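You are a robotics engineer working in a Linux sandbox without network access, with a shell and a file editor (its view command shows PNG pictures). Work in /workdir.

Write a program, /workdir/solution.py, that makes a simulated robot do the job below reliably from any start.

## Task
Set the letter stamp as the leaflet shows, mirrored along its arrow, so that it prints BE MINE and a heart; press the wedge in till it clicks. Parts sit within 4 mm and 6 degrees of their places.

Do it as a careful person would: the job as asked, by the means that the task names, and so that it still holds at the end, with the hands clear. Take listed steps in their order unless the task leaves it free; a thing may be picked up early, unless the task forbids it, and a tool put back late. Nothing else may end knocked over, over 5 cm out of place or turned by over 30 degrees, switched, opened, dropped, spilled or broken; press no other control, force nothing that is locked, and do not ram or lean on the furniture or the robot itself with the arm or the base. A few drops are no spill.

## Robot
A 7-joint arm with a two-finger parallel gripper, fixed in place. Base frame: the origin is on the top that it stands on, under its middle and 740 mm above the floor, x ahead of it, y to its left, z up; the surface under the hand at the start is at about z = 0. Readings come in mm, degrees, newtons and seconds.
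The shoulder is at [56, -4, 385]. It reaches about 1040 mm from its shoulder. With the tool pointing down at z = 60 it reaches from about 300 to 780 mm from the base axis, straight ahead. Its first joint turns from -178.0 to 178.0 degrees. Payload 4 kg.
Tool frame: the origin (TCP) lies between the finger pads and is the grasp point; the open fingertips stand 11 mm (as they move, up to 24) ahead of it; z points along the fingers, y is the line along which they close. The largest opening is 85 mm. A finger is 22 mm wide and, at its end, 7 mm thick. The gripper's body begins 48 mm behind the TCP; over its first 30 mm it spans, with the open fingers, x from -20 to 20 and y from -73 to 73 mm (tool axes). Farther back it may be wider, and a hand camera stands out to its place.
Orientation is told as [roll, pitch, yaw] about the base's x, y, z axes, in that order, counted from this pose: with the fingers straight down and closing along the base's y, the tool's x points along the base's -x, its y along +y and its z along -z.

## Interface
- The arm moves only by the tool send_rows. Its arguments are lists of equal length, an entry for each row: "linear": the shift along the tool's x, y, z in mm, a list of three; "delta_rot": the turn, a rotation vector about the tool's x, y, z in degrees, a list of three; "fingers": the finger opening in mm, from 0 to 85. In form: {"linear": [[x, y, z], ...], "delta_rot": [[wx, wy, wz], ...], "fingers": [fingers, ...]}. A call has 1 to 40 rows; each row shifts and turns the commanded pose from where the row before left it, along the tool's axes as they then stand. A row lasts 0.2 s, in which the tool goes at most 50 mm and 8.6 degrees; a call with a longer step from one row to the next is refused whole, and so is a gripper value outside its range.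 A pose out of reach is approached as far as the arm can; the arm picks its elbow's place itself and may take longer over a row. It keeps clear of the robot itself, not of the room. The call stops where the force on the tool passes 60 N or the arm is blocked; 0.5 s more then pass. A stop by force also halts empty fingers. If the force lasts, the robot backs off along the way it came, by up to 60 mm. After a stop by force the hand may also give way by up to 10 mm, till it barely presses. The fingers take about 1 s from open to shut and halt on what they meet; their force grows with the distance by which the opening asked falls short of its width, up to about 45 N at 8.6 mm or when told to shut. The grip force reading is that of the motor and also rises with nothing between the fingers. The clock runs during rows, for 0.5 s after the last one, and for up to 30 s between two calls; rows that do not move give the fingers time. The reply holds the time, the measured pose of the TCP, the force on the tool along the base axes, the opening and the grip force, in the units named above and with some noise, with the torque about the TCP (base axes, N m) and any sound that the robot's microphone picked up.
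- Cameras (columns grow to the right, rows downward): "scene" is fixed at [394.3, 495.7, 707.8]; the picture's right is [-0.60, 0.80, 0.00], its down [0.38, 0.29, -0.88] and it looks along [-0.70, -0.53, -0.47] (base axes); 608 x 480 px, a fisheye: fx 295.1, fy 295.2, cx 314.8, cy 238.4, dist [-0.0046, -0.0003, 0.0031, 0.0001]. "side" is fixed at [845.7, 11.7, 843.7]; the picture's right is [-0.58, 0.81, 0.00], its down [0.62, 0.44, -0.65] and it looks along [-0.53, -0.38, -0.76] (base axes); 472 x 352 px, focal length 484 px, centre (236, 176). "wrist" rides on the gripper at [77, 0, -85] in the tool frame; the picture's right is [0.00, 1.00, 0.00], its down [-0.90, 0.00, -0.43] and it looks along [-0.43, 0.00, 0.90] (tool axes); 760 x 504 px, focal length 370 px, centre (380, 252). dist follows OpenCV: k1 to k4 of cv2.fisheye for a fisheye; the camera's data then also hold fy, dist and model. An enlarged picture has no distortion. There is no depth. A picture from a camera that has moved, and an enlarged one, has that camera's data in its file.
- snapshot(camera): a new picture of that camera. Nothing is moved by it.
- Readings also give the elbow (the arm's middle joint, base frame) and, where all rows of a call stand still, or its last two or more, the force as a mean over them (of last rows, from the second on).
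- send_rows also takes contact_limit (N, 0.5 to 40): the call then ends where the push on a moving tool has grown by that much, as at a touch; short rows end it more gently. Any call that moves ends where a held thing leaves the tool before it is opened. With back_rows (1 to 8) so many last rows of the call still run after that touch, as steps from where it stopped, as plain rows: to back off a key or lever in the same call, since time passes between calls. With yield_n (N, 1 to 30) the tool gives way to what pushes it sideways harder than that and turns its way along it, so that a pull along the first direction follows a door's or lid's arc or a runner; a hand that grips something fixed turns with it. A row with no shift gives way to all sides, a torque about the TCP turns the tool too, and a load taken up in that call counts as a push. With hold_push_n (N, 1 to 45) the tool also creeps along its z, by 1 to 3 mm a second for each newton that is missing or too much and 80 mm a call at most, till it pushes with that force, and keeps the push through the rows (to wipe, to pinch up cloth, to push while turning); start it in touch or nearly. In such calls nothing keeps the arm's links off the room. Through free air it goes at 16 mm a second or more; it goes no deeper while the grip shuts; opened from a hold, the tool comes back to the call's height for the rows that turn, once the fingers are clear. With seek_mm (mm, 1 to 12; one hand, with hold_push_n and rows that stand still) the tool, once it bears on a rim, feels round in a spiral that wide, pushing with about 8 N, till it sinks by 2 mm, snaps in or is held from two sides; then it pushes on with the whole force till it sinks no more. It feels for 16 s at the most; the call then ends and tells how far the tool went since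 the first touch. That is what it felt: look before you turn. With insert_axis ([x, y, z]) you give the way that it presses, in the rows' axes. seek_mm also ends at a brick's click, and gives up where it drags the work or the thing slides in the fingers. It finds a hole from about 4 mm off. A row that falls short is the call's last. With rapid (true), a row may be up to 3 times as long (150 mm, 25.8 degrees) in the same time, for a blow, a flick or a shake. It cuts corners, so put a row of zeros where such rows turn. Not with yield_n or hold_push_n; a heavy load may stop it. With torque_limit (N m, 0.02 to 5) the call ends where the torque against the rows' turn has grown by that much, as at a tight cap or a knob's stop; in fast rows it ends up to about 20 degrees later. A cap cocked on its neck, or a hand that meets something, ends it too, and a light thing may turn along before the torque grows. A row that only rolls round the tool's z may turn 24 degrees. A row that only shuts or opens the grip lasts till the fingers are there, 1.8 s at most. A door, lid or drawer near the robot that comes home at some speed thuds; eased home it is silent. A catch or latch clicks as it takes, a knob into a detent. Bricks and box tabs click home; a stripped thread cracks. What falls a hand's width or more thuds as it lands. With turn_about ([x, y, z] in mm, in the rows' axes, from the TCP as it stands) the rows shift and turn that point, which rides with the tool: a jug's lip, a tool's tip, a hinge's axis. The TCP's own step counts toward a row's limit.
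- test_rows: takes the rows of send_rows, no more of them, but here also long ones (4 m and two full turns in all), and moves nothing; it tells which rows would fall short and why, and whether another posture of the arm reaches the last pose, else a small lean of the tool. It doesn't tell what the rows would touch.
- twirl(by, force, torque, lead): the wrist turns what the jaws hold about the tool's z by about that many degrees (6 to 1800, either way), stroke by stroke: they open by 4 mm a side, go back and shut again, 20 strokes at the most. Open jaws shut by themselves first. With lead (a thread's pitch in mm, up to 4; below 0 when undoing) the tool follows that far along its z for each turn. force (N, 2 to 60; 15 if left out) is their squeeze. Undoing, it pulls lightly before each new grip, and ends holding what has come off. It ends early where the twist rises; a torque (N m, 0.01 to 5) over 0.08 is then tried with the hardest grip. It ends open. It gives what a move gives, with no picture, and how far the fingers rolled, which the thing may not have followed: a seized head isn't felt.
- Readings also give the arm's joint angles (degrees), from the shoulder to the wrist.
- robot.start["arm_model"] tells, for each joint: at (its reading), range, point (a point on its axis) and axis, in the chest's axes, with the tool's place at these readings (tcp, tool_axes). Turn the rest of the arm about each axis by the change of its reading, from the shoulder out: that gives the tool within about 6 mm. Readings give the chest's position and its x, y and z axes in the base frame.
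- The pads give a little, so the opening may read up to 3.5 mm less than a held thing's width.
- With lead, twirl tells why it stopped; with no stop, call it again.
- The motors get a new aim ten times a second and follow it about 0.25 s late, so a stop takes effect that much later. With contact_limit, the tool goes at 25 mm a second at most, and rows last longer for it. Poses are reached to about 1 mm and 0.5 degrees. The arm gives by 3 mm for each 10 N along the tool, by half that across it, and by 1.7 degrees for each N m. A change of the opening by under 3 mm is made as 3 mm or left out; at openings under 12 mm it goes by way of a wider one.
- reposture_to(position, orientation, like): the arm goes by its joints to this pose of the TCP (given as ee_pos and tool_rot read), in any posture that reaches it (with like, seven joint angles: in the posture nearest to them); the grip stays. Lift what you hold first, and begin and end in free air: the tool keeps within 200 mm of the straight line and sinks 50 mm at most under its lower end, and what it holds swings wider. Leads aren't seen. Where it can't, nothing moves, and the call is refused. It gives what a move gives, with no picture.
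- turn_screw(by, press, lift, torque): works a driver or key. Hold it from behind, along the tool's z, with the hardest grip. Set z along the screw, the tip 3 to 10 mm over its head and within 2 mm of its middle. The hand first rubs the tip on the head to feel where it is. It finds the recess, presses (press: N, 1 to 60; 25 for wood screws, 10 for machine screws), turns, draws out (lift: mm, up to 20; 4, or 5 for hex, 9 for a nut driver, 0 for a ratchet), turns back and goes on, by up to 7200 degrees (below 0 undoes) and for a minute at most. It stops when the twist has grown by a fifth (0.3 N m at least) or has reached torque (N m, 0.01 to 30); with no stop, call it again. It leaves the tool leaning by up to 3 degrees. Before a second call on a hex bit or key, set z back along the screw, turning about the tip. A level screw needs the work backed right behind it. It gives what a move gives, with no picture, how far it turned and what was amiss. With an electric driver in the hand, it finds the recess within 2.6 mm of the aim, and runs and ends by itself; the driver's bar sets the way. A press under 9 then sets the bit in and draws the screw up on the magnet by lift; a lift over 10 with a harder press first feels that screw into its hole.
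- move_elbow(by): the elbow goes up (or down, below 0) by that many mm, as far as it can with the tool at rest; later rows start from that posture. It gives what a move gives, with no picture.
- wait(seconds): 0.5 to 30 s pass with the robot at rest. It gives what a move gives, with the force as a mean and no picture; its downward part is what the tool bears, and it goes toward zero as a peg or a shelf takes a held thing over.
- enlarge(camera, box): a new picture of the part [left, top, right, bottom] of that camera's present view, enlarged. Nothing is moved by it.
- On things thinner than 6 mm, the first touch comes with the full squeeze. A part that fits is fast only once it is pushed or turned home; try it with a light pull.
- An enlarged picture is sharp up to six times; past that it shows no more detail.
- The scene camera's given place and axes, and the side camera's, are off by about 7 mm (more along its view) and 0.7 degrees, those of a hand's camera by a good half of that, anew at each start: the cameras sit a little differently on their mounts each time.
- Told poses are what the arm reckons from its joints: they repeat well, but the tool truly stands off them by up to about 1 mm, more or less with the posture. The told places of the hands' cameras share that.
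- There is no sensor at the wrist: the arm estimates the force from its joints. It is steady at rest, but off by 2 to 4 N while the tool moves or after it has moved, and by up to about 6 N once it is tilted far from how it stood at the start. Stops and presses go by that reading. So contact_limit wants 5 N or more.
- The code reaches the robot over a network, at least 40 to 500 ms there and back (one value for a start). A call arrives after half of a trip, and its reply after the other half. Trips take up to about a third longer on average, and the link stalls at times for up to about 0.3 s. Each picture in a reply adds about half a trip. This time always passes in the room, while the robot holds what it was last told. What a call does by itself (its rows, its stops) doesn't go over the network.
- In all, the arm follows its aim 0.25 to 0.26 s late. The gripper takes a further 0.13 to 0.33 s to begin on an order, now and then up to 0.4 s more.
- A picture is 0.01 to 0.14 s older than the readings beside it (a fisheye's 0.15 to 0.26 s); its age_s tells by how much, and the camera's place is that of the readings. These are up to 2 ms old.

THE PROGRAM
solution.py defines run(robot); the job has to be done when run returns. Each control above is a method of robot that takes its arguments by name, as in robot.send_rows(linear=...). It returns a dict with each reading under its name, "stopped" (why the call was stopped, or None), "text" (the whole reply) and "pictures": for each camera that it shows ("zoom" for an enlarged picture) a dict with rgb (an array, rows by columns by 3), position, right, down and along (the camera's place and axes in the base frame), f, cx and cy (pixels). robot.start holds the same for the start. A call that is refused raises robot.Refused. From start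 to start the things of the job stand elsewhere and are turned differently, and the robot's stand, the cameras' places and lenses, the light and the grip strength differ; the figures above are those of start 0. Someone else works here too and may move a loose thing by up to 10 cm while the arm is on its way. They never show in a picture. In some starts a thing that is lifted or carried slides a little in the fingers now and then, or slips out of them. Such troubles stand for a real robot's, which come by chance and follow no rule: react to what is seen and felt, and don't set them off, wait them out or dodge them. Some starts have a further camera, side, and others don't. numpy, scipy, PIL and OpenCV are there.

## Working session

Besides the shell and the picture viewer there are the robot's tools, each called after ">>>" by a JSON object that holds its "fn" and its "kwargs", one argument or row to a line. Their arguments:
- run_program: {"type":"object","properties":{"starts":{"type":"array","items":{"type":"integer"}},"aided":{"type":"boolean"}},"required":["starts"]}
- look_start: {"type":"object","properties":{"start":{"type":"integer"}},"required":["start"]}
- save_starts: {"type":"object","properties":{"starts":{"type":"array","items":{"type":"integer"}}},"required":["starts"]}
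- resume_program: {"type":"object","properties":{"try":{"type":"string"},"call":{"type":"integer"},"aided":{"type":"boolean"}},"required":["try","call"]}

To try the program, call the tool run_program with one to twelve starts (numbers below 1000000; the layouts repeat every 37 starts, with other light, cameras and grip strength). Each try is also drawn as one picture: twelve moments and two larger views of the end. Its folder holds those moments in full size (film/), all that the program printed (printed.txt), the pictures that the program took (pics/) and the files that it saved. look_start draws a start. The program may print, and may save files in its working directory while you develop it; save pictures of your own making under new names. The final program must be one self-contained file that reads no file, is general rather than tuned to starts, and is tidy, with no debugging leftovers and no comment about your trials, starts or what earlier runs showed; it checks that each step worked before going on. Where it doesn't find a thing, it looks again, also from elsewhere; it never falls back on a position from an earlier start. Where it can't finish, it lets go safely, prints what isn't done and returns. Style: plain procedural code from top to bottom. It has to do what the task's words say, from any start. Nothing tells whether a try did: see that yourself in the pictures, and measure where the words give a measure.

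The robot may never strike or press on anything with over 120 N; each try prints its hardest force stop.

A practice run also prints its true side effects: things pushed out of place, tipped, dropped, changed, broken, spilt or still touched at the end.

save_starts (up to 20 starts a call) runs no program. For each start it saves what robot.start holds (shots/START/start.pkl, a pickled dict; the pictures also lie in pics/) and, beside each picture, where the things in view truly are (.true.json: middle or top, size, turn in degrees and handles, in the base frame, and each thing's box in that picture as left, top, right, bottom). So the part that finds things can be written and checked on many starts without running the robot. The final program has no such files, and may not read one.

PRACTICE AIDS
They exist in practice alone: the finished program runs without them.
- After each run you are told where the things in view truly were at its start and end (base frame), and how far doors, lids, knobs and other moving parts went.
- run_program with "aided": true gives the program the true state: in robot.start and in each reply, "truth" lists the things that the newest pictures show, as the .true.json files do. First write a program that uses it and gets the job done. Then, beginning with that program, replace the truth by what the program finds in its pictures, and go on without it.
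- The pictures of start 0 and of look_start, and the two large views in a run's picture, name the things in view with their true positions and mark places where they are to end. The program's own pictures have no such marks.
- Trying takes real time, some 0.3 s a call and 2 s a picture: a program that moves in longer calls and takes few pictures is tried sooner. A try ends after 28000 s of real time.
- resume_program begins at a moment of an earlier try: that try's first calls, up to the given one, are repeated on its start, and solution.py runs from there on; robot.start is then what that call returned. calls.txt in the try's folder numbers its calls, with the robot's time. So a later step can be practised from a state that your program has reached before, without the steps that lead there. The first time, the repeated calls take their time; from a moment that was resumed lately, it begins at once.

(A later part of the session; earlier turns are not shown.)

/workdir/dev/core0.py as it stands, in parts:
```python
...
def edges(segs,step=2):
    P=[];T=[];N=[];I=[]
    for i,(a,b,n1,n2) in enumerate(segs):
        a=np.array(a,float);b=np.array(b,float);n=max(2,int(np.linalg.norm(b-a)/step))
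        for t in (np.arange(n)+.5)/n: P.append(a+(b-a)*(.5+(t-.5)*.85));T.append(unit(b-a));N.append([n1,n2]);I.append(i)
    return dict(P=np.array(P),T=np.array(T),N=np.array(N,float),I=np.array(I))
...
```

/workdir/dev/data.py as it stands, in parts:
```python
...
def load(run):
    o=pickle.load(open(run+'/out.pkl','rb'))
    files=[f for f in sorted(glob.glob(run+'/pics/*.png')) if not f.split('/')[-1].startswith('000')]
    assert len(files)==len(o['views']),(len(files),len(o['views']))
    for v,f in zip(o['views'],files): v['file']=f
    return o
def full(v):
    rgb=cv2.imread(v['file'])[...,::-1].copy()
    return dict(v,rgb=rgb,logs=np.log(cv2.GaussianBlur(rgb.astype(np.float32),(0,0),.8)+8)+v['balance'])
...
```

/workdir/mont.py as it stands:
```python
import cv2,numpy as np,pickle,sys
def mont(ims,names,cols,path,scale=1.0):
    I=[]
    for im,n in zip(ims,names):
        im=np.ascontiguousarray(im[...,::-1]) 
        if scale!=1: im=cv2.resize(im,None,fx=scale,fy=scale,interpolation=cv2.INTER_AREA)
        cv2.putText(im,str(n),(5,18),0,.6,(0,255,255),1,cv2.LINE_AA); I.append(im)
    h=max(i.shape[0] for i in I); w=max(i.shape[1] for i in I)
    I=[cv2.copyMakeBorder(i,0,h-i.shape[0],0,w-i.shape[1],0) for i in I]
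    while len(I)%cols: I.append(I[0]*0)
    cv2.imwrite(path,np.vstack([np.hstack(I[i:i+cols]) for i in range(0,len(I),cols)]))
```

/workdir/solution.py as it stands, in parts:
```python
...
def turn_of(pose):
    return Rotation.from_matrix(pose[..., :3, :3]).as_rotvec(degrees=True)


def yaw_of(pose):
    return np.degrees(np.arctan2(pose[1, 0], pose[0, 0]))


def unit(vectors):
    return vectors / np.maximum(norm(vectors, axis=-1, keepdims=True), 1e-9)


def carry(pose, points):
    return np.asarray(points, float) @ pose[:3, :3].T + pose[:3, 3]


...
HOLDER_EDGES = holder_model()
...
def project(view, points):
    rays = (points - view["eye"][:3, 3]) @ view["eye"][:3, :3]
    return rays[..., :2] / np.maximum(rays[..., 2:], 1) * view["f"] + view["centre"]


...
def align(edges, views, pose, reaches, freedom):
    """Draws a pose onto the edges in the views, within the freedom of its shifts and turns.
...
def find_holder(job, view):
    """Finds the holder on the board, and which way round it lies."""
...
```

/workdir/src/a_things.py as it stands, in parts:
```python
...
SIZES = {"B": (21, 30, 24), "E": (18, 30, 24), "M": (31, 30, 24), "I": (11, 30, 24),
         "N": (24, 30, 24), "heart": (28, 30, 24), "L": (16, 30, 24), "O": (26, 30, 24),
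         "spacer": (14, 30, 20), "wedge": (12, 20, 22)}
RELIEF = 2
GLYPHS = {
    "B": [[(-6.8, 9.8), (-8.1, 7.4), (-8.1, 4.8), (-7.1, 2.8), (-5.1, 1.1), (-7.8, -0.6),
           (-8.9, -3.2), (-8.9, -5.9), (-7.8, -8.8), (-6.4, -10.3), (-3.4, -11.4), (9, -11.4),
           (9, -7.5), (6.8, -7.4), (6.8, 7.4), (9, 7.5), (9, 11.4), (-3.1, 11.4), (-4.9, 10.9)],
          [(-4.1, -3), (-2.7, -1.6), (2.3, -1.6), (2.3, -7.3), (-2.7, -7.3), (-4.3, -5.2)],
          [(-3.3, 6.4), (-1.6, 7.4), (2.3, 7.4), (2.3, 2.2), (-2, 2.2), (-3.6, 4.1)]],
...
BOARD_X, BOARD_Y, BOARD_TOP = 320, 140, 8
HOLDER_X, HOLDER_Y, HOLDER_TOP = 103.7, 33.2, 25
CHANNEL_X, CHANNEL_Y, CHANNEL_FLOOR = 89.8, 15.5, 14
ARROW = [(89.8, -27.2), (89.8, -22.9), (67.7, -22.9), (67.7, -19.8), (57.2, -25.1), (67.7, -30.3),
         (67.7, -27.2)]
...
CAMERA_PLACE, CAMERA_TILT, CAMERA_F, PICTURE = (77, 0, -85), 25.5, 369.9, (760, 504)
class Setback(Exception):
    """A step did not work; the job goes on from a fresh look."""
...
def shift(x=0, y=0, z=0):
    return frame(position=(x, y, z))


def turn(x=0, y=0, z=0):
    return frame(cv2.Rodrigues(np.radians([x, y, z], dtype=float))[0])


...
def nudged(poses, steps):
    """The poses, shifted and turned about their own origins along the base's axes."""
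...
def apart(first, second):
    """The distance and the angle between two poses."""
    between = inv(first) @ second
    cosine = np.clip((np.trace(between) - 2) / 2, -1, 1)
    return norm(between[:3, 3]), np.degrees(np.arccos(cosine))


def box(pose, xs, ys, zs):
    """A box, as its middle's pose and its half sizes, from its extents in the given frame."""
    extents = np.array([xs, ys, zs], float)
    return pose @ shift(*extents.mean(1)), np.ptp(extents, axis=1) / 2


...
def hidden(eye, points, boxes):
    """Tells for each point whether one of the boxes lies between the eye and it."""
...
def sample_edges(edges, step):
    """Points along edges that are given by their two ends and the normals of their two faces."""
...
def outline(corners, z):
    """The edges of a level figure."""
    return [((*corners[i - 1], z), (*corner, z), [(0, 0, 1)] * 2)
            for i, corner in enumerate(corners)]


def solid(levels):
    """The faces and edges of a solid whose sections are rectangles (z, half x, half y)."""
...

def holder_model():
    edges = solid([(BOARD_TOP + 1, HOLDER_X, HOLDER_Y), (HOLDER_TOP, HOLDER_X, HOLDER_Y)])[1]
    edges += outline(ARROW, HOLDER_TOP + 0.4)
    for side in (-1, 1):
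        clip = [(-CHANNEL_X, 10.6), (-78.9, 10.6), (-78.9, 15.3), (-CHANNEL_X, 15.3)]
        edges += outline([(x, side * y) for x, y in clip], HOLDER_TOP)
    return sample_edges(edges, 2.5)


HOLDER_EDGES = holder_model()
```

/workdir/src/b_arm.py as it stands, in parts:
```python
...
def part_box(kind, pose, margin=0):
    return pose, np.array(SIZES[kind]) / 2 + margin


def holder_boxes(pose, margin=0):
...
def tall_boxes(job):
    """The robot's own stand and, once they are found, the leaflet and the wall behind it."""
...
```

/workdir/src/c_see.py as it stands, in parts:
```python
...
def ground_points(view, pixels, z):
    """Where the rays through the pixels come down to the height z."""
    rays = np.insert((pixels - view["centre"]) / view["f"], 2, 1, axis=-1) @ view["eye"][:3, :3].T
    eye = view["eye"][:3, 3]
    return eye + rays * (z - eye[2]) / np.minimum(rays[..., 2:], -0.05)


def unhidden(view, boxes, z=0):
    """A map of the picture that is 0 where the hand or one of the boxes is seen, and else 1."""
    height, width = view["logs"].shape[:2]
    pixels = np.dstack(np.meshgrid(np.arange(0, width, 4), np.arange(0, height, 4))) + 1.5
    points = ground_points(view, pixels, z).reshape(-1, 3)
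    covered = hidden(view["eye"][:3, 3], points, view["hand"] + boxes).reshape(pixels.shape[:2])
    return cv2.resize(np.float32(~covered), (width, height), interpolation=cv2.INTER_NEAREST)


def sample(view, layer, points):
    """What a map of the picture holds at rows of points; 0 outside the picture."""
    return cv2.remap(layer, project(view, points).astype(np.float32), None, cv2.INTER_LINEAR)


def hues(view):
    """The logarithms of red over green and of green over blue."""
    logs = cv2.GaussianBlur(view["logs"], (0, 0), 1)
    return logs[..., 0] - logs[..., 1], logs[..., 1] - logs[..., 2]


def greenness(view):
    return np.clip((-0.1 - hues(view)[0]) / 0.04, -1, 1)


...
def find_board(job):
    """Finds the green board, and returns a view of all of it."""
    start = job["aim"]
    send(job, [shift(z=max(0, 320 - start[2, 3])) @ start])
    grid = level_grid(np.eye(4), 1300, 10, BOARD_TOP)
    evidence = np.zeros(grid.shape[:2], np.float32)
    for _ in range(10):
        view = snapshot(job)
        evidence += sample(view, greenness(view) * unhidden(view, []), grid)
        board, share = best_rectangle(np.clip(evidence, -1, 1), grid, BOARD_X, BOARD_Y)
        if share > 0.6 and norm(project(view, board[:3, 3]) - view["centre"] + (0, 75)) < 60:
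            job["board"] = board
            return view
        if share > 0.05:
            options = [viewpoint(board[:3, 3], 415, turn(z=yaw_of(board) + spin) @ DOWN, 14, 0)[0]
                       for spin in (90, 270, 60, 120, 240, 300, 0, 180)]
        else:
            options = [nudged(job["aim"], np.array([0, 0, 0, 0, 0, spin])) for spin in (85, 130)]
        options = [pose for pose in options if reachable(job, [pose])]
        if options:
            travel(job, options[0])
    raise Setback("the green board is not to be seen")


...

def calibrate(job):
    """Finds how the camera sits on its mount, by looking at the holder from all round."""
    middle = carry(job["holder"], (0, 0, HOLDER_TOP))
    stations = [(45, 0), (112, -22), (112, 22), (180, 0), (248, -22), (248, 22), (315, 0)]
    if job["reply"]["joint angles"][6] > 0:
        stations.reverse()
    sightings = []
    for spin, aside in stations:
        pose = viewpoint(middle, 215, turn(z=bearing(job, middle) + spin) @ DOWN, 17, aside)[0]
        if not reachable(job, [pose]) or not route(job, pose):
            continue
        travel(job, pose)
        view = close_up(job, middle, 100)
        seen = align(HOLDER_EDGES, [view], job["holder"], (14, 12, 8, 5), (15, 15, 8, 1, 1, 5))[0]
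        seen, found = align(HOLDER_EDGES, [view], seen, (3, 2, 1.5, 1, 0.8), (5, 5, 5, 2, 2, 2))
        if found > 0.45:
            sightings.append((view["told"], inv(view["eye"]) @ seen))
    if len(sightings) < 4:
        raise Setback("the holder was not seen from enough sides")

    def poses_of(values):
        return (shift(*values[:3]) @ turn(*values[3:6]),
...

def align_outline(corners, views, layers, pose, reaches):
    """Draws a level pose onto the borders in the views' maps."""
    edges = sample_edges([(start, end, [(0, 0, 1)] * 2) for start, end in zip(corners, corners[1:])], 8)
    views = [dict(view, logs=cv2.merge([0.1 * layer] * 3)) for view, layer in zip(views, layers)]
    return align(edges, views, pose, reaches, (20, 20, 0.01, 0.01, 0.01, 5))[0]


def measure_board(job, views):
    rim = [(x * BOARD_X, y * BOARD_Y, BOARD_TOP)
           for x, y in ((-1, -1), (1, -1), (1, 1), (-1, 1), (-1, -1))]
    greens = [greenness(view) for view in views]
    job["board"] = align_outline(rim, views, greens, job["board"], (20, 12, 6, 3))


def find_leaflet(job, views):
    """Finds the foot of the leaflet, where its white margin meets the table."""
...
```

View /workdir/pics/a.png

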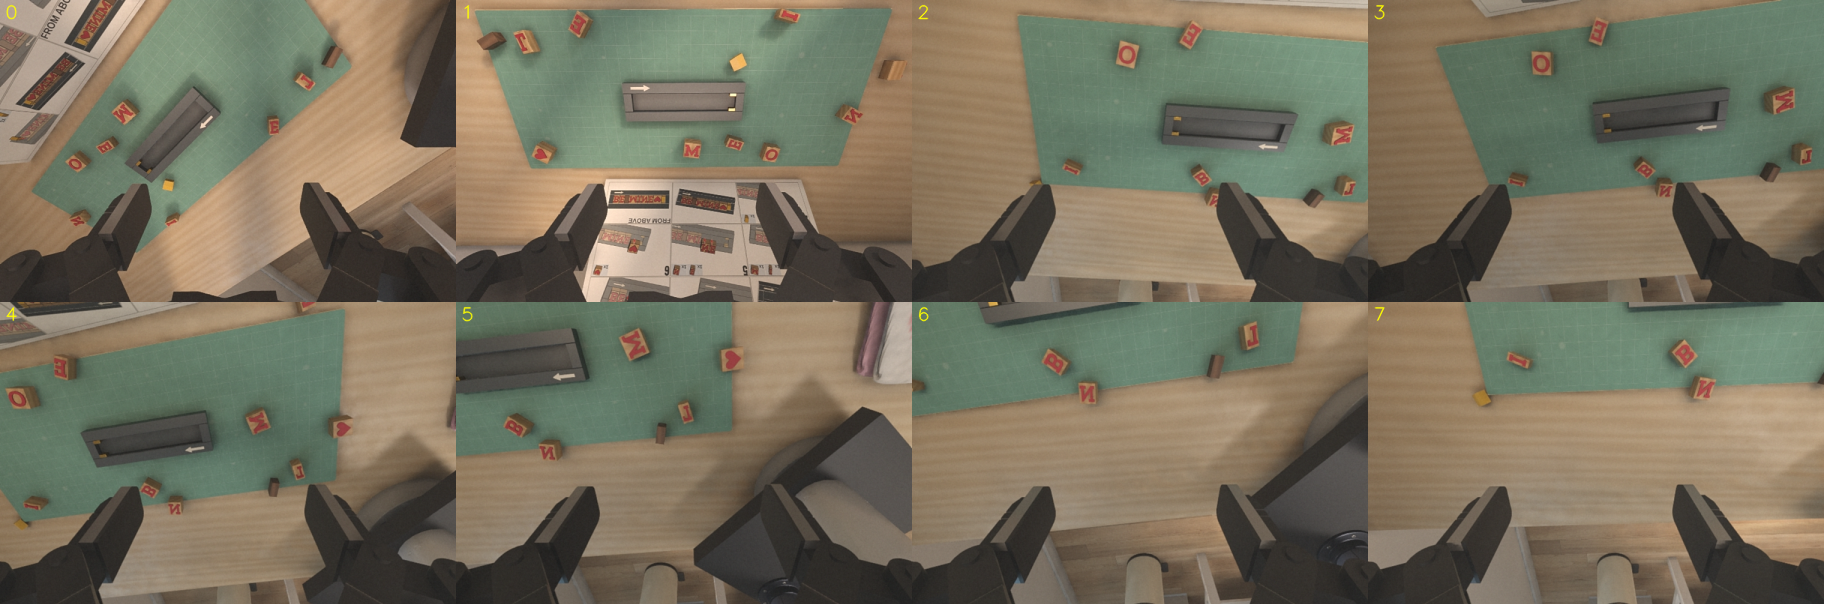

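```bash
cd /workdir && cat > dev/draw.py <<'E'
from solution import *
def draw(v,edges,pose,col=(0,255,255),im=None):
    im=v['rgb'].copy() if im is None else im
    P=carry(pose,edges['points']);ray=unit(P-v['eye'][:3,3])
    seen=(np.einsum("nij,nj->ni",edges["normals"],ray@pose[:3,:3])<-0.05).any(1)
    for u in project(v,P[seen]): cv2.circle(im,(int(u[0]*8),int(u[1]*8)),14,col,-1,cv2.LINE_AA,3)
    return im
E
python3 - <<'E'
from solution import *
from dev.data import *
from dev.draw import draw
from mont import mont
np.set_printoptions(precision=2,suppress=True,linewidth=200)
ims=[]
for run in ('runs/011_start21','runs/011_start4'):
  o=load(run);job=dict(o['job']);v=full([v for v in o['views'] if v['tag']=='board'][-1]);find_holder(job,v);print(job['holder'][:3,3],yaw_of(job['holder']))
  for v in o['views']:
    if v['tag']=='cal':
        v=full(v)
        s=align(HOLDER_EDGES,[v],job["holder"],(14,12,8,5),(15,15,8,1,1,5))[0]
        s2,f=align(HOLDER_EDGES,[v],s,(3,2,1.5,1,.8),(5,5,5,2,2,2));D=inv(job['holder'])@s2
        print(D[:3,3],turn_of(D),f);ims.append(draw(v,HOLDER_EDGES,s2,im=draw(v,HOLDER_EDGES,job['holder'],(255,0,0))))
mont(ims[:12],range(12),4,'pics/a.png',.6)
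E
```

```text
[535.84 134.05   0.  ] -134.16829998191474
[ 8.38 -4.81  2.3 ] [ 0.27 -0.55  0.02] 0.9150848813797673
[-0.12 -3.07  2.3 ] [ 0.84 -0.21  0.15] 0.9056628020437412
[ 0.76 -0.88  2.05] [ 0.28 -0.28  0.07] 0.9047382518476054
[ 6.14 -8.   -5.8 ] [ 0.25  5.67 -0.09] 0.49336734558830625
[-0.87  1.73 -0.1 ] [ 0.68 -0.78  0.49] 0.5510715424086711
[-2.59  3.35  3.53] [ 0.64  1.6  -1.97] 0.17145961074570135
[ -2.51   4.58 -11.98] [ 0.48  0.12 -0.66] 0.3268184115550022
[277.69 569.48   0.  ] -89.52470463127905
[ 2.11 -4.63  3.94] [ 0.58 -0.04 -0.12] 0.9397748766939107
[ 0.71 -1.37  6.4 ] [-4.66  0.17 -0.02] 0.7088494167375451
[ 1.25 -0.37  3.68] [ 0.03  0.15 -0.11] 0.9027411362833879
[-2.96  0.04  4.13] [-0.12  0.23 -0.11] 0.9435166964869516
[-4.59 -3.49  4.41] [-0.4  -0.28 -0.1 ] 0.9312662017886026
[-0.01  5.1  -9.57] [-1.75 -0.13 -0.08] 0.5739497881672279
[-2.95 -7.21  4.1 ] [-0.11 -0.31 -0.07] 0.8967393429495194
```

View /workdir/pics/a.png

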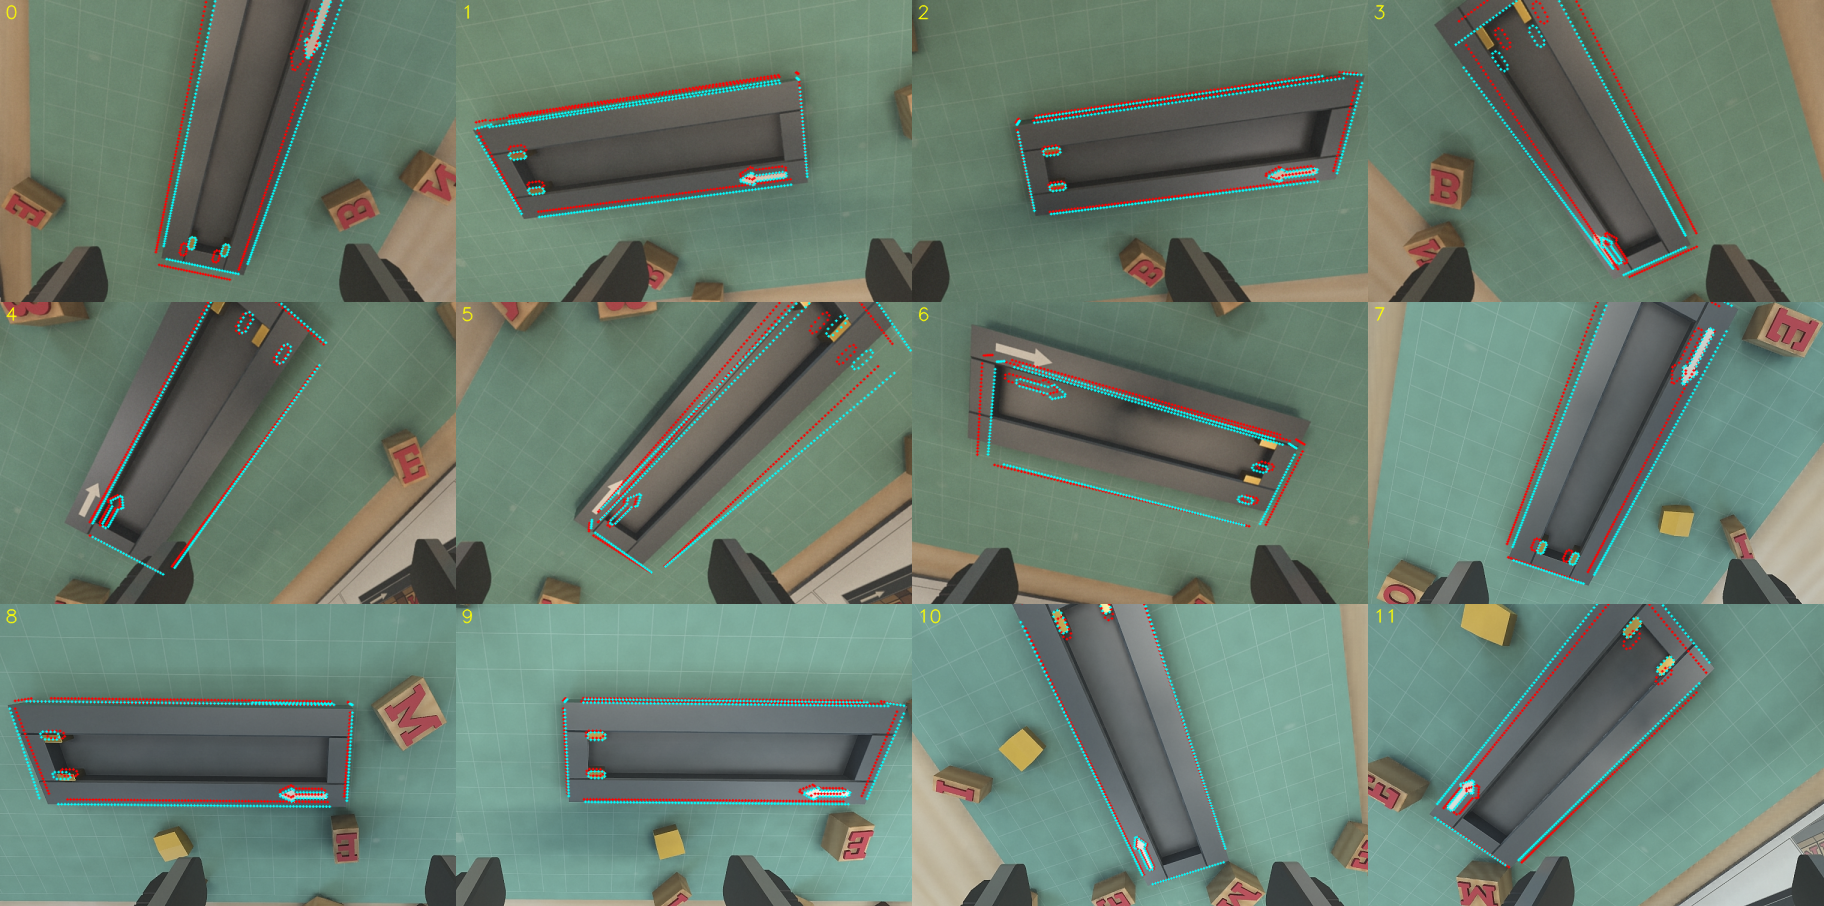

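```bash
cd /workdir && python3 - <<'E'
p='src/c_see.py';s=open(p).read()
s=s.replace('''def calibrate(job):
''','''def fit_holder(view, guess):
    """The holder's pose as one view shows it, and the share of its edges that were found."""
    best = (guess, 0)
    offsets = itertools.product((0, -10, 10, -20, 20), (0, -8, 8, -16, 16), (0, -8, 8))
    for offset in sorted(offsets, key=norm):
        level = (10, 10, 10, 0.01, 0.01, 3)
        pose = align(HOLDER_EDGES, [view], guess @ shift(*offset), (8, 6, 4, 3, 2), level)[0]
        fit = align(HOLDER_EDGES, [view], pose, (2, 1.5, 1, 0.8), (3, 3, 3, 1, 1, 1))
        best = max(best, fit, key=lambda entry: entry[1])
        if best[1] > 0.85:
            break
    return best


def solve_mount(holder, sightings):
    """The camera's mount and the holder's pose that agree best with the sightings."""
    def poses_of(values):
        return (shift(*values[:3]) @ turn(*values[3:6]),
                holder @ shift(*values[6:9]) @ turn(z=values[9]))

    def misfit(values):
        mount, pose = poses_of(values)
        errors = [values[:3] / 4, values[3:6] / 0.4, [pose[2, 3] / 0.3]]
        for told, relative in sightings:
            top = shift(z=HOLDER_TOP)
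            between = inv(pose @ top) @ told @ mount @ relative @ top
            errors += [between[:3, 3] / 0.3, turn_of(between) / (0.4, 0.2, 0.1)]
        return np.concatenate(errors)

    result = least_squares(misfit, np.zeros(10), loss="cauchy", f_scale=3)
    if np.percentile(np.abs(result.fun), 80) > 2.5:
        raise Setback("the views of the holder do not agree")
    return poses_of(result.x)


def calibrate(job):
''')
a=s.index('        seen = align(HOLDER_EDGES, [view], job["holder"], (14');b=s.index('def align_outline')
s=s[:a]+'''        seen, found = fit_holder(view, job["holder"])
        if found > 0.72:
            sightings.append((view["told"], inv(view["eye"]) @ seen))
    if len(sightings) < 4:
        raise Setback("the holder was not seen from enough sides")
    job["mount"], job["holder"] = solve_mount(job["holder"], sightings)


'''+s[b:]
open(p,'w').write(s)
E
cat > src/d_parts.py <<'E'


# ------------------------------------------------------------------------------------- the parts

def glyph_points(kind, step):
    """A grid of points over a letter's face, and which of them lie on the raised letter."""
    width, height, depth = SIZES[kind]
    xs, ys = (np.arange(-size / 2 + step / 2, size / 2, step) for size in (width, height))
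    points = np.array([(x, y, depth / 2) for x in xs for y in ys])
    rings = [np.float32(ring) for ring in GLYPHS.get(kind, [])]
    inside = [sum(cv2.pointPolygonTest(ring, (x, y), False) >= 0 for ring in rings) == 1
              for x, y, _ in points]
    return points[inside]


def part_model(kind):
    """A part's corners, its edges, points spread over its body and points on its raised letter."""
    x, y, z = np.array(SIZES[kind]) / 2
    levels = [(-z, x, y), (z - RELIEF * (kind in GLYPHS), x, y)]
    if kind == "wedge":
        levels = [(-z, 4, 9), (0, x, y), (z, x, y)]
    faces, edges = solid(levels)
    skin, normals = [], []
    for a, b, c, d in faces:
        across, along = (max(2, round(norm(side) / 4)) for side in (b - a, d - a))
        for u, v in itertools.product((np.arange(across) + 0.5) / across,
                                      (np.arange(along) + 0.5) / along):
            skin.append((a + (b - a) * u) * (1 - v) + (d + (c - d) * u) * v)
            normals.append(np.cross(c - a, d - b) / 2 / across / along)
    for ring in GLYPHS.get(kind, []):
        edges += outline(ring, z)
        for start, end in zip(ring[-1:] + ring, ring):
            wall = unit(np.array([end[1] - start[1], start[0] - end[0], 0]))
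            edges.append(((*start, z - RELIEF), (*end, z - RELIEF), [wall, wall]))
    model = {"corners": np.unique(faces.reshape(-1, 3), axis=0), "skin": np.array(skin),
             "areas": np.array(normals), "edges": sample_edges(edges, 2)}
    if kind in GLYPHS:
        model["ink"] = {step: glyph_points(kind, step) for step in (1.7, 0.6)}
    return model


MODELS = {kind: part_model(kind) for kind in SIZES}
RESTS = [turn(), turn(y=90), turn(y=-90), turn(x=90), turn(x=-90), turn(x=180)]


def add_evidence(job, view, point, without=None):
    """Adds maps to a view that tell what is red, what is yellow and what is any part's body."""
    red, yellow = hues(view)
    light = cv2.GaussianBlur(view["logs"][..., 1], (0, 0), 1)
    view["screens"] = [part_box(part["kind"], part["pose"]) for part in job["parts"]
                       if part is not without]
    known = unhidden(view, view["screens"] + tall_boxes(job))
    green = greenness(view)
    around = unhidden(view, [box(shift(*point), *[(-21, 21)] * 3)] + holder_boxes(job["holder"], 2))
    table = (known * around > 0) & (green < 0) & (red > 0.03) & (red < 0.3)
    body = np.minimum(-green, np.clip((red + yellow - 0.17) / 0.08, -1, 1))
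    if table.mean() > 0.03:
        usual = [np.median(layer[table][::7]) for layer in (red, yellow, light)]
        unusual = np.hypot(red - usual[0], yellow - usual[1]) / 0.08 + np.abs(light - usual[2])
        body = np.minimum(body, np.clip(1.5 * (unusual - 1), -1, 1))
    ink = np.clip((red - yellow - 0.33) / 0.1, -1, 1)
    gold = np.clip((yellow - 0.48) / 0.1, -1, 1)
    wood = np.maximum(body, ink)
    view["maps"] = {"ink": ink * known, "letter": wood * known,
                    "spacer": np.minimum(body, -np.maximum(ink, gold)) * known,
                    "wedge": np.minimum(np.maximum(body, gold), -ink) * known}


def covers(kind, views, poses, step=1.7):
    """How much of the evidence each pose covers, in square mm as the views see it."""
    model, total = MODELS[kind], 0
    layers = [(model["skin"], model["areas"], "letter" if kind in GLYPHS else kind)]
    if kind in GLYPHS:
        ink = model["ink"][step]
        layers.append((ink, np.tile((0, 0, 3 * step ** 2), (len(ink), 1)), "ink"))
    for view in views:
        local = inv(view["eye"]) @ poses
        eyes = -np.einsum("nji,nj->ni", local[:, :3, :3], local[:, :3, 3])
        nearness = (view["distance"] / norm(eyes, axis=1)) ** 2 / norm(eyes, axis=1)
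        lens = np.array([[view["f"], 0, view["centre"][0]], [0, view["f"], view["centre"][1]], [0, 0, 1]])
        cameras = np.float32(lens @ local[:, :3])
        for points, areas, name in layers:
            u, v, depth = (cameras[:, i, :3] @ np.float32(points.T) + cameras[:, i, 3:] for i in range(3))
            values = cv2.remap(view["maps"][name], u / depth, v / depth, cv2.INTER_LINEAR)
            facing = np.maximum(eyes @ areas.T - (areas * points).sum(1), 0)
            total = total + (values * facing).sum(1) * nearness
    return total / len(views)


def ground_under(job, point):
    """The height of the table, the board or the holder's floor under a point."""
    if (np.abs(carry(inv(job["holder"]), point))[:2] < (HOLDER_X, HOLDER_Y)).all():
        return CHANNEL_FLOOR
    return BOARD_TOP * (np.abs(carry(inv(job["board"]), point))[:2] < (BOARD_X, BOARD_Y)).all()


def rested(kind, pose, ground):
    """The pose, raised or lowered till the part's lowest corner is at the ground's height."""
    return shift(z=ground - carry(pose, MODELS[kind]["corners"])[:, 2].min()) @ pose


def climb(job, kind, views, poses, plan):
    """Improves the poses by random trials; the plan gives the trials' size and how many go on."""
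    scores = covers(kind, views, poses)
    for size, keep in plan:
        order = np.argsort(-scores)[:keep]
        poses, scores = poses[order], scores[order]
        count = max(8, 200 // len(poses))
        steps = job["random"].normal(size=(len(poses) * count, 6)) * size * (1, 1, 0.7, 3.5, 3.5, 4)
        steps[::2, 3:5] = 0
        steps *= job["random"].uniform(0.2, 1, (len(steps), 1))
        trials = nudged(np.repeat(poses, count, axis=0), steps)
        results = covers(kind, views, trials).reshape(-1, count)
        better = results.max(1) > scores
        winners = (results.argmax(1) + count * np.arange(len(poses)))[better]
        poses[better], scores[better] = trials[winners], results.max(1)[better]
    order = np.argsort(-scores)
    return poses[order], scores[order]


def recognise(job, views, point, kinds):
    """What part lies near the point: fits of the kinds to the views, the best one first."""
    for view in views:
        view["distance"] = norm(view["eye"][:3, 3] - point)
    ground, trials = ground_under(job, point), []
    for kind in kinds:
        seeds = [rested(kind, shift(*point) @ turn(z=yaw) @ rest, ground)
                 for rest in RESTS for yaw in range(0, 360, 20)]
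        plan = [(4, 108)] * 3 + [(3, 60)] * 3 + [(2, 30)] * 4
        trials.append((kind, *climb(job, kind, views, np.array(seeds), plan)))
    most = max(scores[0] for _, _, scores in trials)
    fits = []
    for kind, poses, scores in trials:
        if scores[0] < 0.75 * most:
            continue
        poses, scores = climb(job, kind, views, poses, [(1.5, 24)] * 3 + [(0.8, 16)] * 4)
        tried = []
        for pose, score in zip(poses, scores):
            if len(tried) < 6 and score > 0.8 * most and all(apart(pose, t)[1] > 15 for t in tried):
                tried.append(pose)
                pose, found = align(MODELS[kind]["edges"], views, pose, (2.5, 2, 1.5, 1, 0.7, 0.6),
                                    (3, 3, 3, 10, 10, 10))
                cover = covers(kind, views, pose[None], 0.6)[0]
                fits.append({"kind": kind, "pose": pose, "found": found, "cover": cover,
                             "merit": found + 1.5 * cover / max(most, 100)})
    return sorted(fits, key=lambda fit: -fit["merit"])
E
cat > dev/rec.py <<'E'
import sys,time;sys.path.insert(0,'.')
from solution import *
from dev.data import *
from dev.draw import draw
from mont import mont
np.set_printoptions(precision=1,suppress=True,linewidth=200)
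NV=int(sys.argv[1]);ims=[];nm=[];quiet=len(sys.argv)>3
for run in sys.argv[2:]:
    o=load(run);job=o['job'];job['parts']=[]
    S=[]
    for v in o['views']:
        if v['tag']=='cal':
            v=full(v);v['eye']=v['told']@job['mount'];s,f=fit_holder(v,job['holder'])
            if f>.72:S.append((v['told'],inv(v['eye'])@s))
    job['mount'],job['holder']=solve_mount(job['holder'],S)
    W=[full(v) for v in o['views'] if v['tag']=='over']
    for v in W: v['eye']=v['told']@job['mount']
    measure_board(job,W)
    tags=[]
    for v in o['views']:
        if isinstance(v['tag'],dict) and v['tag'] not in tags: tags.append(v['tag'])
    for t in tags:
        V=[full(v) for v in o['views'] if v['tag']==t][:NV];p=np.array(t['centre'])+job['random'].normal(size=3)*(3,3,0);p[2]=17
        t0=time.time()
        for v in V: v['eye']=v['told']@job['mount'];add_evidence(job,v,p)
        F=recognise(job,V,p,list(SIZES));k=KIND[t['name']]
        if not F: print(run[9:],k,'nothing');continue
        f=F[0];P=f['pose'];tilt=np.degrees(np.arccos(P[2,2]));e=P[:3,3]-t['centre']
        if f['kind'] in('spacer',):tilt=min(tilt,180-tilt)
        dy=(yaw_of(P)-t['yaw']+180)%360-180 if t['tilt']<45 else 0
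        if k in('I','spacer'):dy=(dy+90)%180-90
        bad=f['kind']!=k or norm(e)>2 or abs(tilt-t['tilt'])>3 or abs(dy)>3
        sym=lambda g:g['kind']==f['kind'] and (apart(g['pose'],P)[1]<10 or f['kind'] in('I','wedge') and apart(g['pose']@turn(z=180),P)[1]<10 or f['kind']=='spacer' and min(apart(g['pose']@r,P)[1] for r in(turn(x=180),turn(y=180),turn(z=180)))<10)
        g=next((g for g in F[1:] if not sym(g)),None)
        if bad or not quiet or f['found']<.7 or (g and f['merit']-g['merit']<.06): print(run[9:],'BAD' if bad else 'ok ',k,t['tilt'],'->',f['kind'],e,round(tilt-t['tilt'],1),round(dy,1),'f %.2f c %d'%(f['found'],f['cover']),g and '| %s %.2f'%(g['kind'],f['merit']-g['merit']),'%.1fs'%(time.time()-t0))
        if bad:
            for v in V[:3]: ims.append(draw(v,MODELS[f['kind']]['edges'],P));nm.append(run[14:]+k)
            ims.append(np.uint8(127+127*np.dstack([V[0]['maps'][n] for n in('ink','letter' if k in GLYPHS else k,'letter' if k in GLYPHS else k)])));nm.append('')
if ims: mont(ims[:32],nm,8 if len(ims)>16 else 4,'pics/a.png',.31 if len(ims)>16 else .5)
E
cat src/a_things.py src/b_arm.py src/c_see.py src/d_parts.py > solution.py; python3 dev/rec.py 3 runs/011_start31
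```

```text
start31 ok  heart 0 -> heart [0.3 0.5 0.5] 0.1 0.5 f 0.81 c 1677 | heart 0.86 1.1s
start31 ok  spacer 0 -> spacer [0.8 0.4 0.7] 0.4 0.3 f 0.75 c 150 | I 0.13 1.4s
start31 ok  E 90 -> E [ 0.2 -0.1  0.6] -0.2 0 f 0.64 c 703 | L 0.02 2.9s
start31 ok  I 24 -> I [0.2 0.1 0.7] -0.8 -0.2 f 0.74 c 720 | L 0.75 0.9s
start31 ok  B 0 -> B [0.4 0.2 0.7] 0.6 -0.3 f 0.83 c 1380 | B 0.44 0.8s
start31 ok  wedge 90 -> wedge [ 0.5 -0.5  0.8] 0.5 0 f 0.73 c 475 | wedge 0.40 0.7s
start31 ok  N 18 -> N [ 0.3 -0.4  0.8] 0.3 0.5 f 0.74 c 1332 | N 0.14 0.9s
start31 ok  E 0 -> E [0.5 0.1 0.7] 0.2 0.3 f 0.78 c 1285 | E 0.33 0.9s
```

```bash
cd /workdir && (python3 dev/rec.py 3 runs/011_start{3,4,8} > /tmp/o1.txt & python3 dev/rec.py 3 runs/011_start{10,21,23} runs/010_start20 > /tmp/o2.txt; wait); cat /tmp/o1.txt /tmp/o2.txt | cut -c6-
```

```text
3 ok  E 90 -> E [-0.   0.9  1.3] 0.7 0 f 0.66 c 709 | E 0.02 3.9s
3 ok  B 90 -> B [-0.2  0.5 -0.4] -1.2 0 f 0.57 c 664 | B 0.04 5.1s
8 BAD E 0 -> I [ 3.   1.  -4.6] 146.3 12.7 f 0.17 c -40 | I 0.05 1.6s
8 ok  N 90 -> N [ 0.7 -0.1  0.6] -0.6 0 f 0.62 c 873 | N 0.05 2.7s
8 BAD O 0 -> O [ 1.2 -0.4  1. ] 0.3 180.0 f 0.74 c 1324 | O 0.01 1.1s
10 BAD O 0 -> O [-0.3  0.4  0.6] 0.4 -179.9 f 0.71 c 1308 | O 0.00 1.7s
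23 N nothing
23 BAD B 22 -> B [0.  1.3 1.7] -0.9 -0.5 f 0.74 c 1335 | B 0.33 2.9sTraceback (most recent call last):
  File "/workdir/dev/rec.py", line 25, in <module>
    for v in V: v['eye']=v['told']@job['mount'];add_evidence(job,v,p)
                                                ~~~~~~~~~~~~^^^^^^^^^
  File "/workdir/solution.py", line 805, in add_evidence
    known = unhidden(view, view["screens"] + tall_boxes(job))
                                             ~~~~~~~~~~^^^^^
  File "/workdir/solution.py", line 256, in tall_boxes
    width = job["leaflet_width"]
            ~~~^^^^^^^^^^^^^^^^^
KeyError: 'leaflet_width'
```

```bash
cd /workdir && sed -i 's/quiet=len(sys.argv)>3/quiet=False/' dev/rec.py && (python3 dev/rec.py 2 runs/011_start{3,4,8} > /tmp/o1.txt & python3 dev/rec.py 2 runs/011_start{10,21,23} > /tmp/o2.txt; wait); cat /tmp/o1.txt /tmp/o2.txt | cut -c6- | sort -k3,3 | grep -v -E '^[0-9]+ ok  (M|heart|L|O|E|B|I) 0'; python3 - <<'E'
from solution import *
from dev.data import *
from mont import mont
ims=[]
for s in (4,31,21,3):
    o=load(f'runs/011_start{s}');job=o['job']
    for n in ('dark spacer block','yellow wedge'):
        v=full([v for v in o['views'] if isinstance(v['tag'],dict) and v['tag']['name']==n][0]);add_evidence(job,v,np.array(v['tag']['centre']))
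        a,b=hues(v);u=project(v,np.array(v['tag']['centre'])).astype(int);print(s,n,a[u[1],u[0]].round(2),b[u[1],u[0]].round(2))
        ims+=[v['rgb'],np.uint8(127+127*np.dstack([v['maps'][k] for k in('ink',KIND[n],'letter')]))]
mont(ims,['']*99,8,'pics/a.png',.31)
E
```

```text
3 ok  B 90 -> B [ 0.1  0.6 -0.6] -0.4 0 f 0.58 c 654 | I 0.06 3.1s
4 ok  B 24 -> B [-0.2 -0.9  1.1] -0.9 -0.2 f 0.78 c 1344 | E 0.53 1.0s
3 ok  E 90 -> E [-0.   0.8  1.3] 0.7 0 f 0.67 c 707 | E 0.01 2.3s
23 ok  I 90 -> I [-0.4  0.5  0.2] -0.1 0 f 0.79 c 652 | I 0.20 2.2s
8 ok  I 27 -> I [ 1.5 -0.3  1.1] 0.7 0.3 f 0.78 c 837 | L 0.72 0.7s
10 ok  N 0 -> N [0.4 0.  0.8] 1.7 -0.6 f 0.71 c 1349 | N 0.17 1.3s
21 ok  N 0 -> N [0.4 1.4 0.3] 0.3 -0.0 f 0.76 c 1501 | N 0.15 0.8s
3 ok  N 0 -> N [-0.6  0.9  0.7] 0.9 -0.0 f 0.76 c 1294 | N 0.15 0.8s
4 ok  N 0 -> N [-0.6 -0.7  1. ] 1.1 -0.4 f 0.77 c 1516 | N 0.16 1.0s
4 ok  heart 21 -> heart [0.  0.  0.6] 0.0 -0.5 f 0.77 c 1663 | heart 0.74 1.4s
21 ok  spacer 0 -> spacer [0.4 0.6 0.1] 0.5 -0.2 f 0.77 c 392 | I 0.41 1.2s
23 ok  spacer 0 -> spacer [ 0.4  0.2 -0.1] 1.0 0.6 f 0.80 c 400 | I 0.29 1.3s
3 ok  spacer 0 -> spacer [0.2 1.  1.1] 0.4 0.3 f 0.81 c 326 | I 0.43 2.3s
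4 ok  spacer 90 -> spacer [ 0.  -0.7  0.3] -2.1 0 f 0.79 c 517 | I 0.40 2.4s
8 ok  spacer 0 -> spacer [ 0.6 -0.4  0.4] 0.5 0.4 f 0.76 c 356 | I 0.47 1.2s
10 ok  wedge 104 -> wedge [0.2 0.4 0.8] 0.0 0 f 0.72 c 440 | wedge 0.37 1.7s
21 ok  wedge 62 -> wedge [0.1 0.7 0.7] -0.6 0 f 0.76 c 447 | wedge 0.40 2.1s
23 ok  wedge 80 -> wedge [0.4 0.5 1.2] 0.1 0 f 0.74 c 441 | I 0.32 2.5s
3 ok  wedge 90 -> wedge [-0.2  0.2  0.9] -0.1 0 f 0.73 c 441 | wedge 0.29 1.3s
4 ok  wedge 90 -> wedge [-0.8 -0.6  1.4] -0.1 0 f 0.75 c 466 | wedge 0.39 1.2s
8 ok  wedge 90 -> wedge [1.  0.4 1.2] -0.2 0 f 0.76 c 469 | wedge 0.40 0.6s
23 BAD B 22 -> B [0.1 1.4 1.7] -0.9 -0.5 f 0.75 c 1445 | B 0.34 2.5s
8 BAD E 0 -> I [-1.4  0.3  3.1] 129.4 -7.2 f 0.27 c 163 | L 0.11 2.0s
23 BAD N 0 -> I [ 1.5 -0.3  3.1] 102.6 -8.0 f 0.16 c 183 | I 0.04 1.8s
8 BAD N 90 -> O [ 0.3  0.3 -0. ] -0.2 0 f 0.61 c 795 | O 0.00 1.7s
10 BAD O 0 -> O [-0.6  0.6  0.7] 0.8 -179.9 f 0.72 c 1327 | O 0.01 2.1s
10 BAD spacer 0 -> I [-0.7 -0.2  1.4] 116.3 0.4 f 0.62 c 400 | spacer 0.07 1.8s
4 dark spacer block 0.18 0.15
4 yellow wedge 0.19 0.51
31 dark spacer block 0.17 0.11
31 yellow wedge 0.22 0.65
21 dark spacer block 0.21 0.16
21 yellow wedge 0.22 0.67
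3 dark spacer block 0.21 0.17
3 yellow wedge 0.21 0.67
```

View /workdir/pics/a.png

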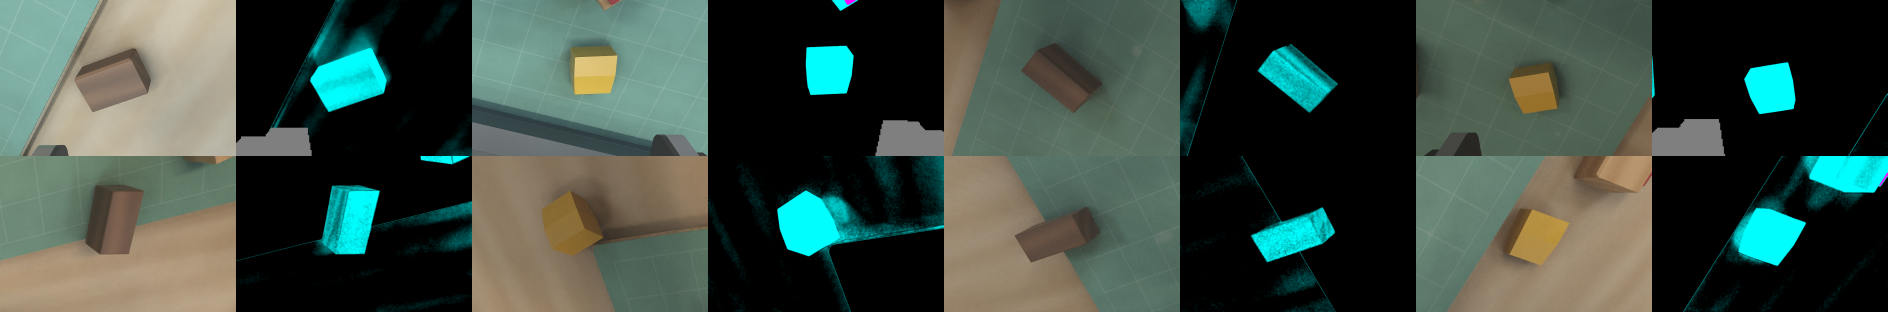

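```bash
cd /workdir && python3 - <<'E'
p='src/a_things.py';s=open(p).read()
a=s.index('def holder_model');b=s.index('HOLDER_EDGES =')
s=s[:a]+'''def holder_model():
    bevel = 0.5
    levels = [(z, HOLDER_X, HOLDER_Y) for z in (BOARD_TOP + bevel, HOLDER_TOP - bevel)]
    edges = solid(levels)[1] + outline(ARROW, HOLDER_TOP)
    for side in (-1, 1):
        clip = [(-CHANNEL_X, 10.6), (-78.9, 10.6), (-78.9, 15.3), (-CHANNEL_X, 15.3)]
        edges += outline([(x, side * y) for x, y in clip], HOLDER_TOP - bevel)
    return sample_edges(edges, 2.5)


'''+s[b:]
open(p,'w').write(s)
p='src/c_see.py';s=open(p).read()
a=s.index('def unhidden');b=s.index('def sample(')
s=s[:a]+'''def silhouette(view, boxes):
    """A map of the picture that tells where one of the boxes is seen."""
    pixels = np.dstack(np.meshgrid(*(np.arange(0, size, 4) for size in PICTURE))) + 1.5
    points = ground_points(view, pixels, 0).reshape(-1, 3)
    covered = hidden(view["eye"][:3, 3], points, boxes).reshape(pixels.shape[:2])
    return cv2.resize(np.float32(covered), PICTURE) > 0.5


'''+s[b:]
s=s.replace('unhidden(view, [])','~silhouette(view, view["hand"])')
open(p,'w').write(s)
p='src/d_parts.py';s=open(p).read()
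a=s.index('def add_evidence');b=s.index('def covers')
s=s[:a]+'''def board_box(job, margin=0, bottom=0):
    x, y = BOARD_X + margin, BOARD_Y + margin
    return box(job["board"], (-x, x), (-y, y), (bottom, BOARD_TOP))


def unlike_table(view, table):
    """How much each pixel differs from the table round about; 1 is just beyond its grain."""
    layers = np.dstack([*hues(view), cv2.GaussianBlur(view["logs"][..., 1], (0, 0), 1)])
    typical = np.median(layers[table][::7], axis=0)
    scale = np.float32([400, 400, 100])
    filled = np.where(table[..., None], layers - typical, 0) * scale + 128
    shrink = min(0.25, view["eye"][2, 3] / view["f"] / 4)
    small = cv2.resize(filled, None, fx=shrink, fy=shrink, interpolation=cv2.INTER_AREA)
    usual = cv2.medianBlur(np.uint8(np.clip(np.round(small), 0, 255)), 21)
    change = layers - typical - (cv2.resize(np.float32(usual), PICTURE) - 128) / scale
    return norm(change[..., :2], axis=2) / 0.08 + np.abs(change[..., 2]) / 0.55


def add_evidence(job, view, point=None, screens=()):
    """Adds maps to a view that tell, from -1 to 1, where it shows parts other than the screens."""
    red, yellow = hues(view)
    green = greenness(view)
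    view["screens"] = list(screens)
    known = ~silhouette(view, view["hand"] + view["screens"] + tall_boxes(job))
    board = silhouette(view, [board_box(job, 2)])
    rim = board & ~silhouette(view, [board_box(job, -2, BOARD_TOP - 0.1)])
    table = known & ~board & (green < 0)
    if point is not None:
        table &= ~silhouette(view, [box(shift(*point), *[(-20, 20)] * 3)])
    body = np.where(rim, np.minimum(-green, 0), -green)
    if table.mean() > 0.01:
        unlike = np.clip(2 * (unlike_table(view, table) - 1), -1, 1)
        body = np.where(board, body, np.minimum(body, unlike))
    coloured = np.clip((red + yellow - 0.17) / 0.08, -1, 1)
    body = np.where(silhouette(view, holder_boxes(job["holder"], 2)), coloured, body)
    ink = np.clip((red - yellow - 0.33) / 0.1, -1, 1)
    gold = np.clip((yellow - 0.5) / 0.1, -1, 1)
    wooden = np.clip((yellow - red - 0.04) / 0.05, -1, 1)
    maps = {"ink": ink, "any": np.maximum.reduce([body, ink, gold]),
            "letter": np.maximum(np.minimum(body, 0.6 + 0.4 * wooden), ink),
            "spacer": np.minimum.reduce([body, -ink, -gold, 0.4 - 0.6 * wooden]),
            "wedge": np.minimum.reduce([np.maximum(body, gold), wooden, 0.7 + 0.3 * gold])}
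    view["maps"] = {name: np.float32(layer * known) for name, layer in maps.items()}


'''+s[b:]
s+='''

def strange_spots(job, views):
    """The places at which the views show something that is no known part."""
    xs, ys = np.meshgrid(np.arange(-440, 441, 2), np.arange(-240, 261, 2))
    grid = carry(job["board"], np.dstack([xs, ys, np.full(xs.shape, 15)]))
    screens = [part_box(part["kind"], part["pose"], 4) for part in job["parts"]]
    screens.append(box(job["holder"], (-CHANNEL_X - 2, -77), (-17, 17), (0, HOLDER_TOP + 1)))
    total, weight = 0, 0.3
    for view in views:
        add_evidence(job, view, screens=screens)
        steep = unit(view["eye"][:3, 3] - grid)[..., 2] > 0.6
        evidence = sample(view, view["maps"]["any"], grid) * steep
        total, weight = total + evidence, weight + np.abs(evidence)
    strength = cv2.GaussianBlur(np.maximum(total / weight, 0), (0, 0), 3)
    spots = []
    while strength.max() > 0.3:
        spots.append(grid.reshape(-1, 3)[strength.argmax()])
        strength[norm(grid - spots[-1], axis=2) < 28] = 0
    return spots
'''
open(p,'w').write(s)
p='dev/rec.py';s=open(p).read()
s=s.replace("        F=recognise(job,V,p,list(SIZES));k=KIND[t['name']]","""        F=recognise(job,V,p,list(SIZES));k=KIND[t['name']]
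        if t['tilt']>60 and k in GLYPHS:
            A=[full(v) for v in o['views'] if v['tag']==t];cs=[unit(v['eye'][:3,3]-p)@F[0]['pose'][:3,2] for v in A];v=A[np.argmax(cs)];v['eye']=v['told']@job['mount'];add_evidence(job,v,p);V.append(v);F=recognise(job,V,p,list(SIZES));print(np.array(cs))""")
s=s.replace("if k in('I','spacer')","if k in('I','spacer','O')").replace("in('I','wedge')","in('I','wedge','O')").replace("quiet=False","quiet=True")
s=s.replace("    tags=[]","""    find_leaflet(job,W);sp=np.array(strange_spots(job,W));TT=[t for t in o['truth'] if t['name'] in KIND]
    D=norm(sp[:,None,:2]-np.array([t['centre'][:2] for t in TT]),axis=2)
    print(run[9:],'spots',D.min(0).round(),'false',carry(inv(job['board']),sp[D.min(1)>20])[:,:2].round().tolist())
    tags=[]""")
open(p,'w').write(s)
E
cat src/a_things.py src/b_arm.py src/c_see.py src/d_parts.py > solution.py;(python3 dev/rec.py 2 runs/011_start{3,4,8} > /tmp/o1.txt & python3 dev/rec.py 2 runs/011_start{10,21,23,31} > /tmp/o2.txt; wait); cat /tmp/o1.txt /tmp/o2.txt
```

```text
start3 spots [9. 3. 4. 3. 1. 2. 2. 2. 3. 2. 1.] false [[-314.0, -22.0]]
[ 0.1  0.2 -0.6  0.  -0.1]
start3 ok  E 90 -> E [0.1 0.8 0.7] 0.8 0 f 0.66 c 706 | E 0.02 6.3s
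[-0.4  0.3 -0.4  0.3 -0.6]
start3 ok  B 90 -> B [ 0.1  0.6 -1. ] 0.0 0 f 0.62 c 684 | I 0.12 8.0s
start4 spots [1. 1. 4. 2. 3. 3. 6. 3. 2. 3. 2.] false []
start8 spots [ 0.  1.  0.  1.  2.  8.  2.  2.  1.  2.  2. 68.] false []
start8 BAD E 0 -> I [-7.   2.  10.9] 114.1 -108.2 f 0.39 c 157 | I 0.36 1.3s
[-0.  -0.4  0.4 -0.2  0.2]
start8 ok  N 90 -> N [ 0.7 -0.1  0.2] -0.6 0 f 0.62 c 863 | N 0.05 6.6s
start10 spots [1. 2. 2. 1. 2. 1. 4. 9. 1. 2. 3.] false [[398.0, -170.0]]
start21 spots [ 2. 10.  1.  1.  2.  3.  1.  2.  4.  1.  3.] false []
start23 spots [ 1.  1.  1.  1.  6. 77.  2.  1.  6.  1.  1.] false [[-264.0, -104.0]]
[ 0.   0.4 -0.5  0.6 -0.6]
start23 BAD N 0 -> I [ 1.5 -5.4  8.6] 107.2 -64.1 f 0.27 c 184 | I 0.01 1.6s
start31 spots [4. 2. 0. 1. 3. 1. 1. 2. 1. 1. 1.] false []
[-0.5  0.1  0.2 -0.6 -0.2]
start31 ok  E 90 -> E [ 0.1 -0.2  0.2] -0.2 0 f 0.64 c 648 | L 0.01 4.3s
```

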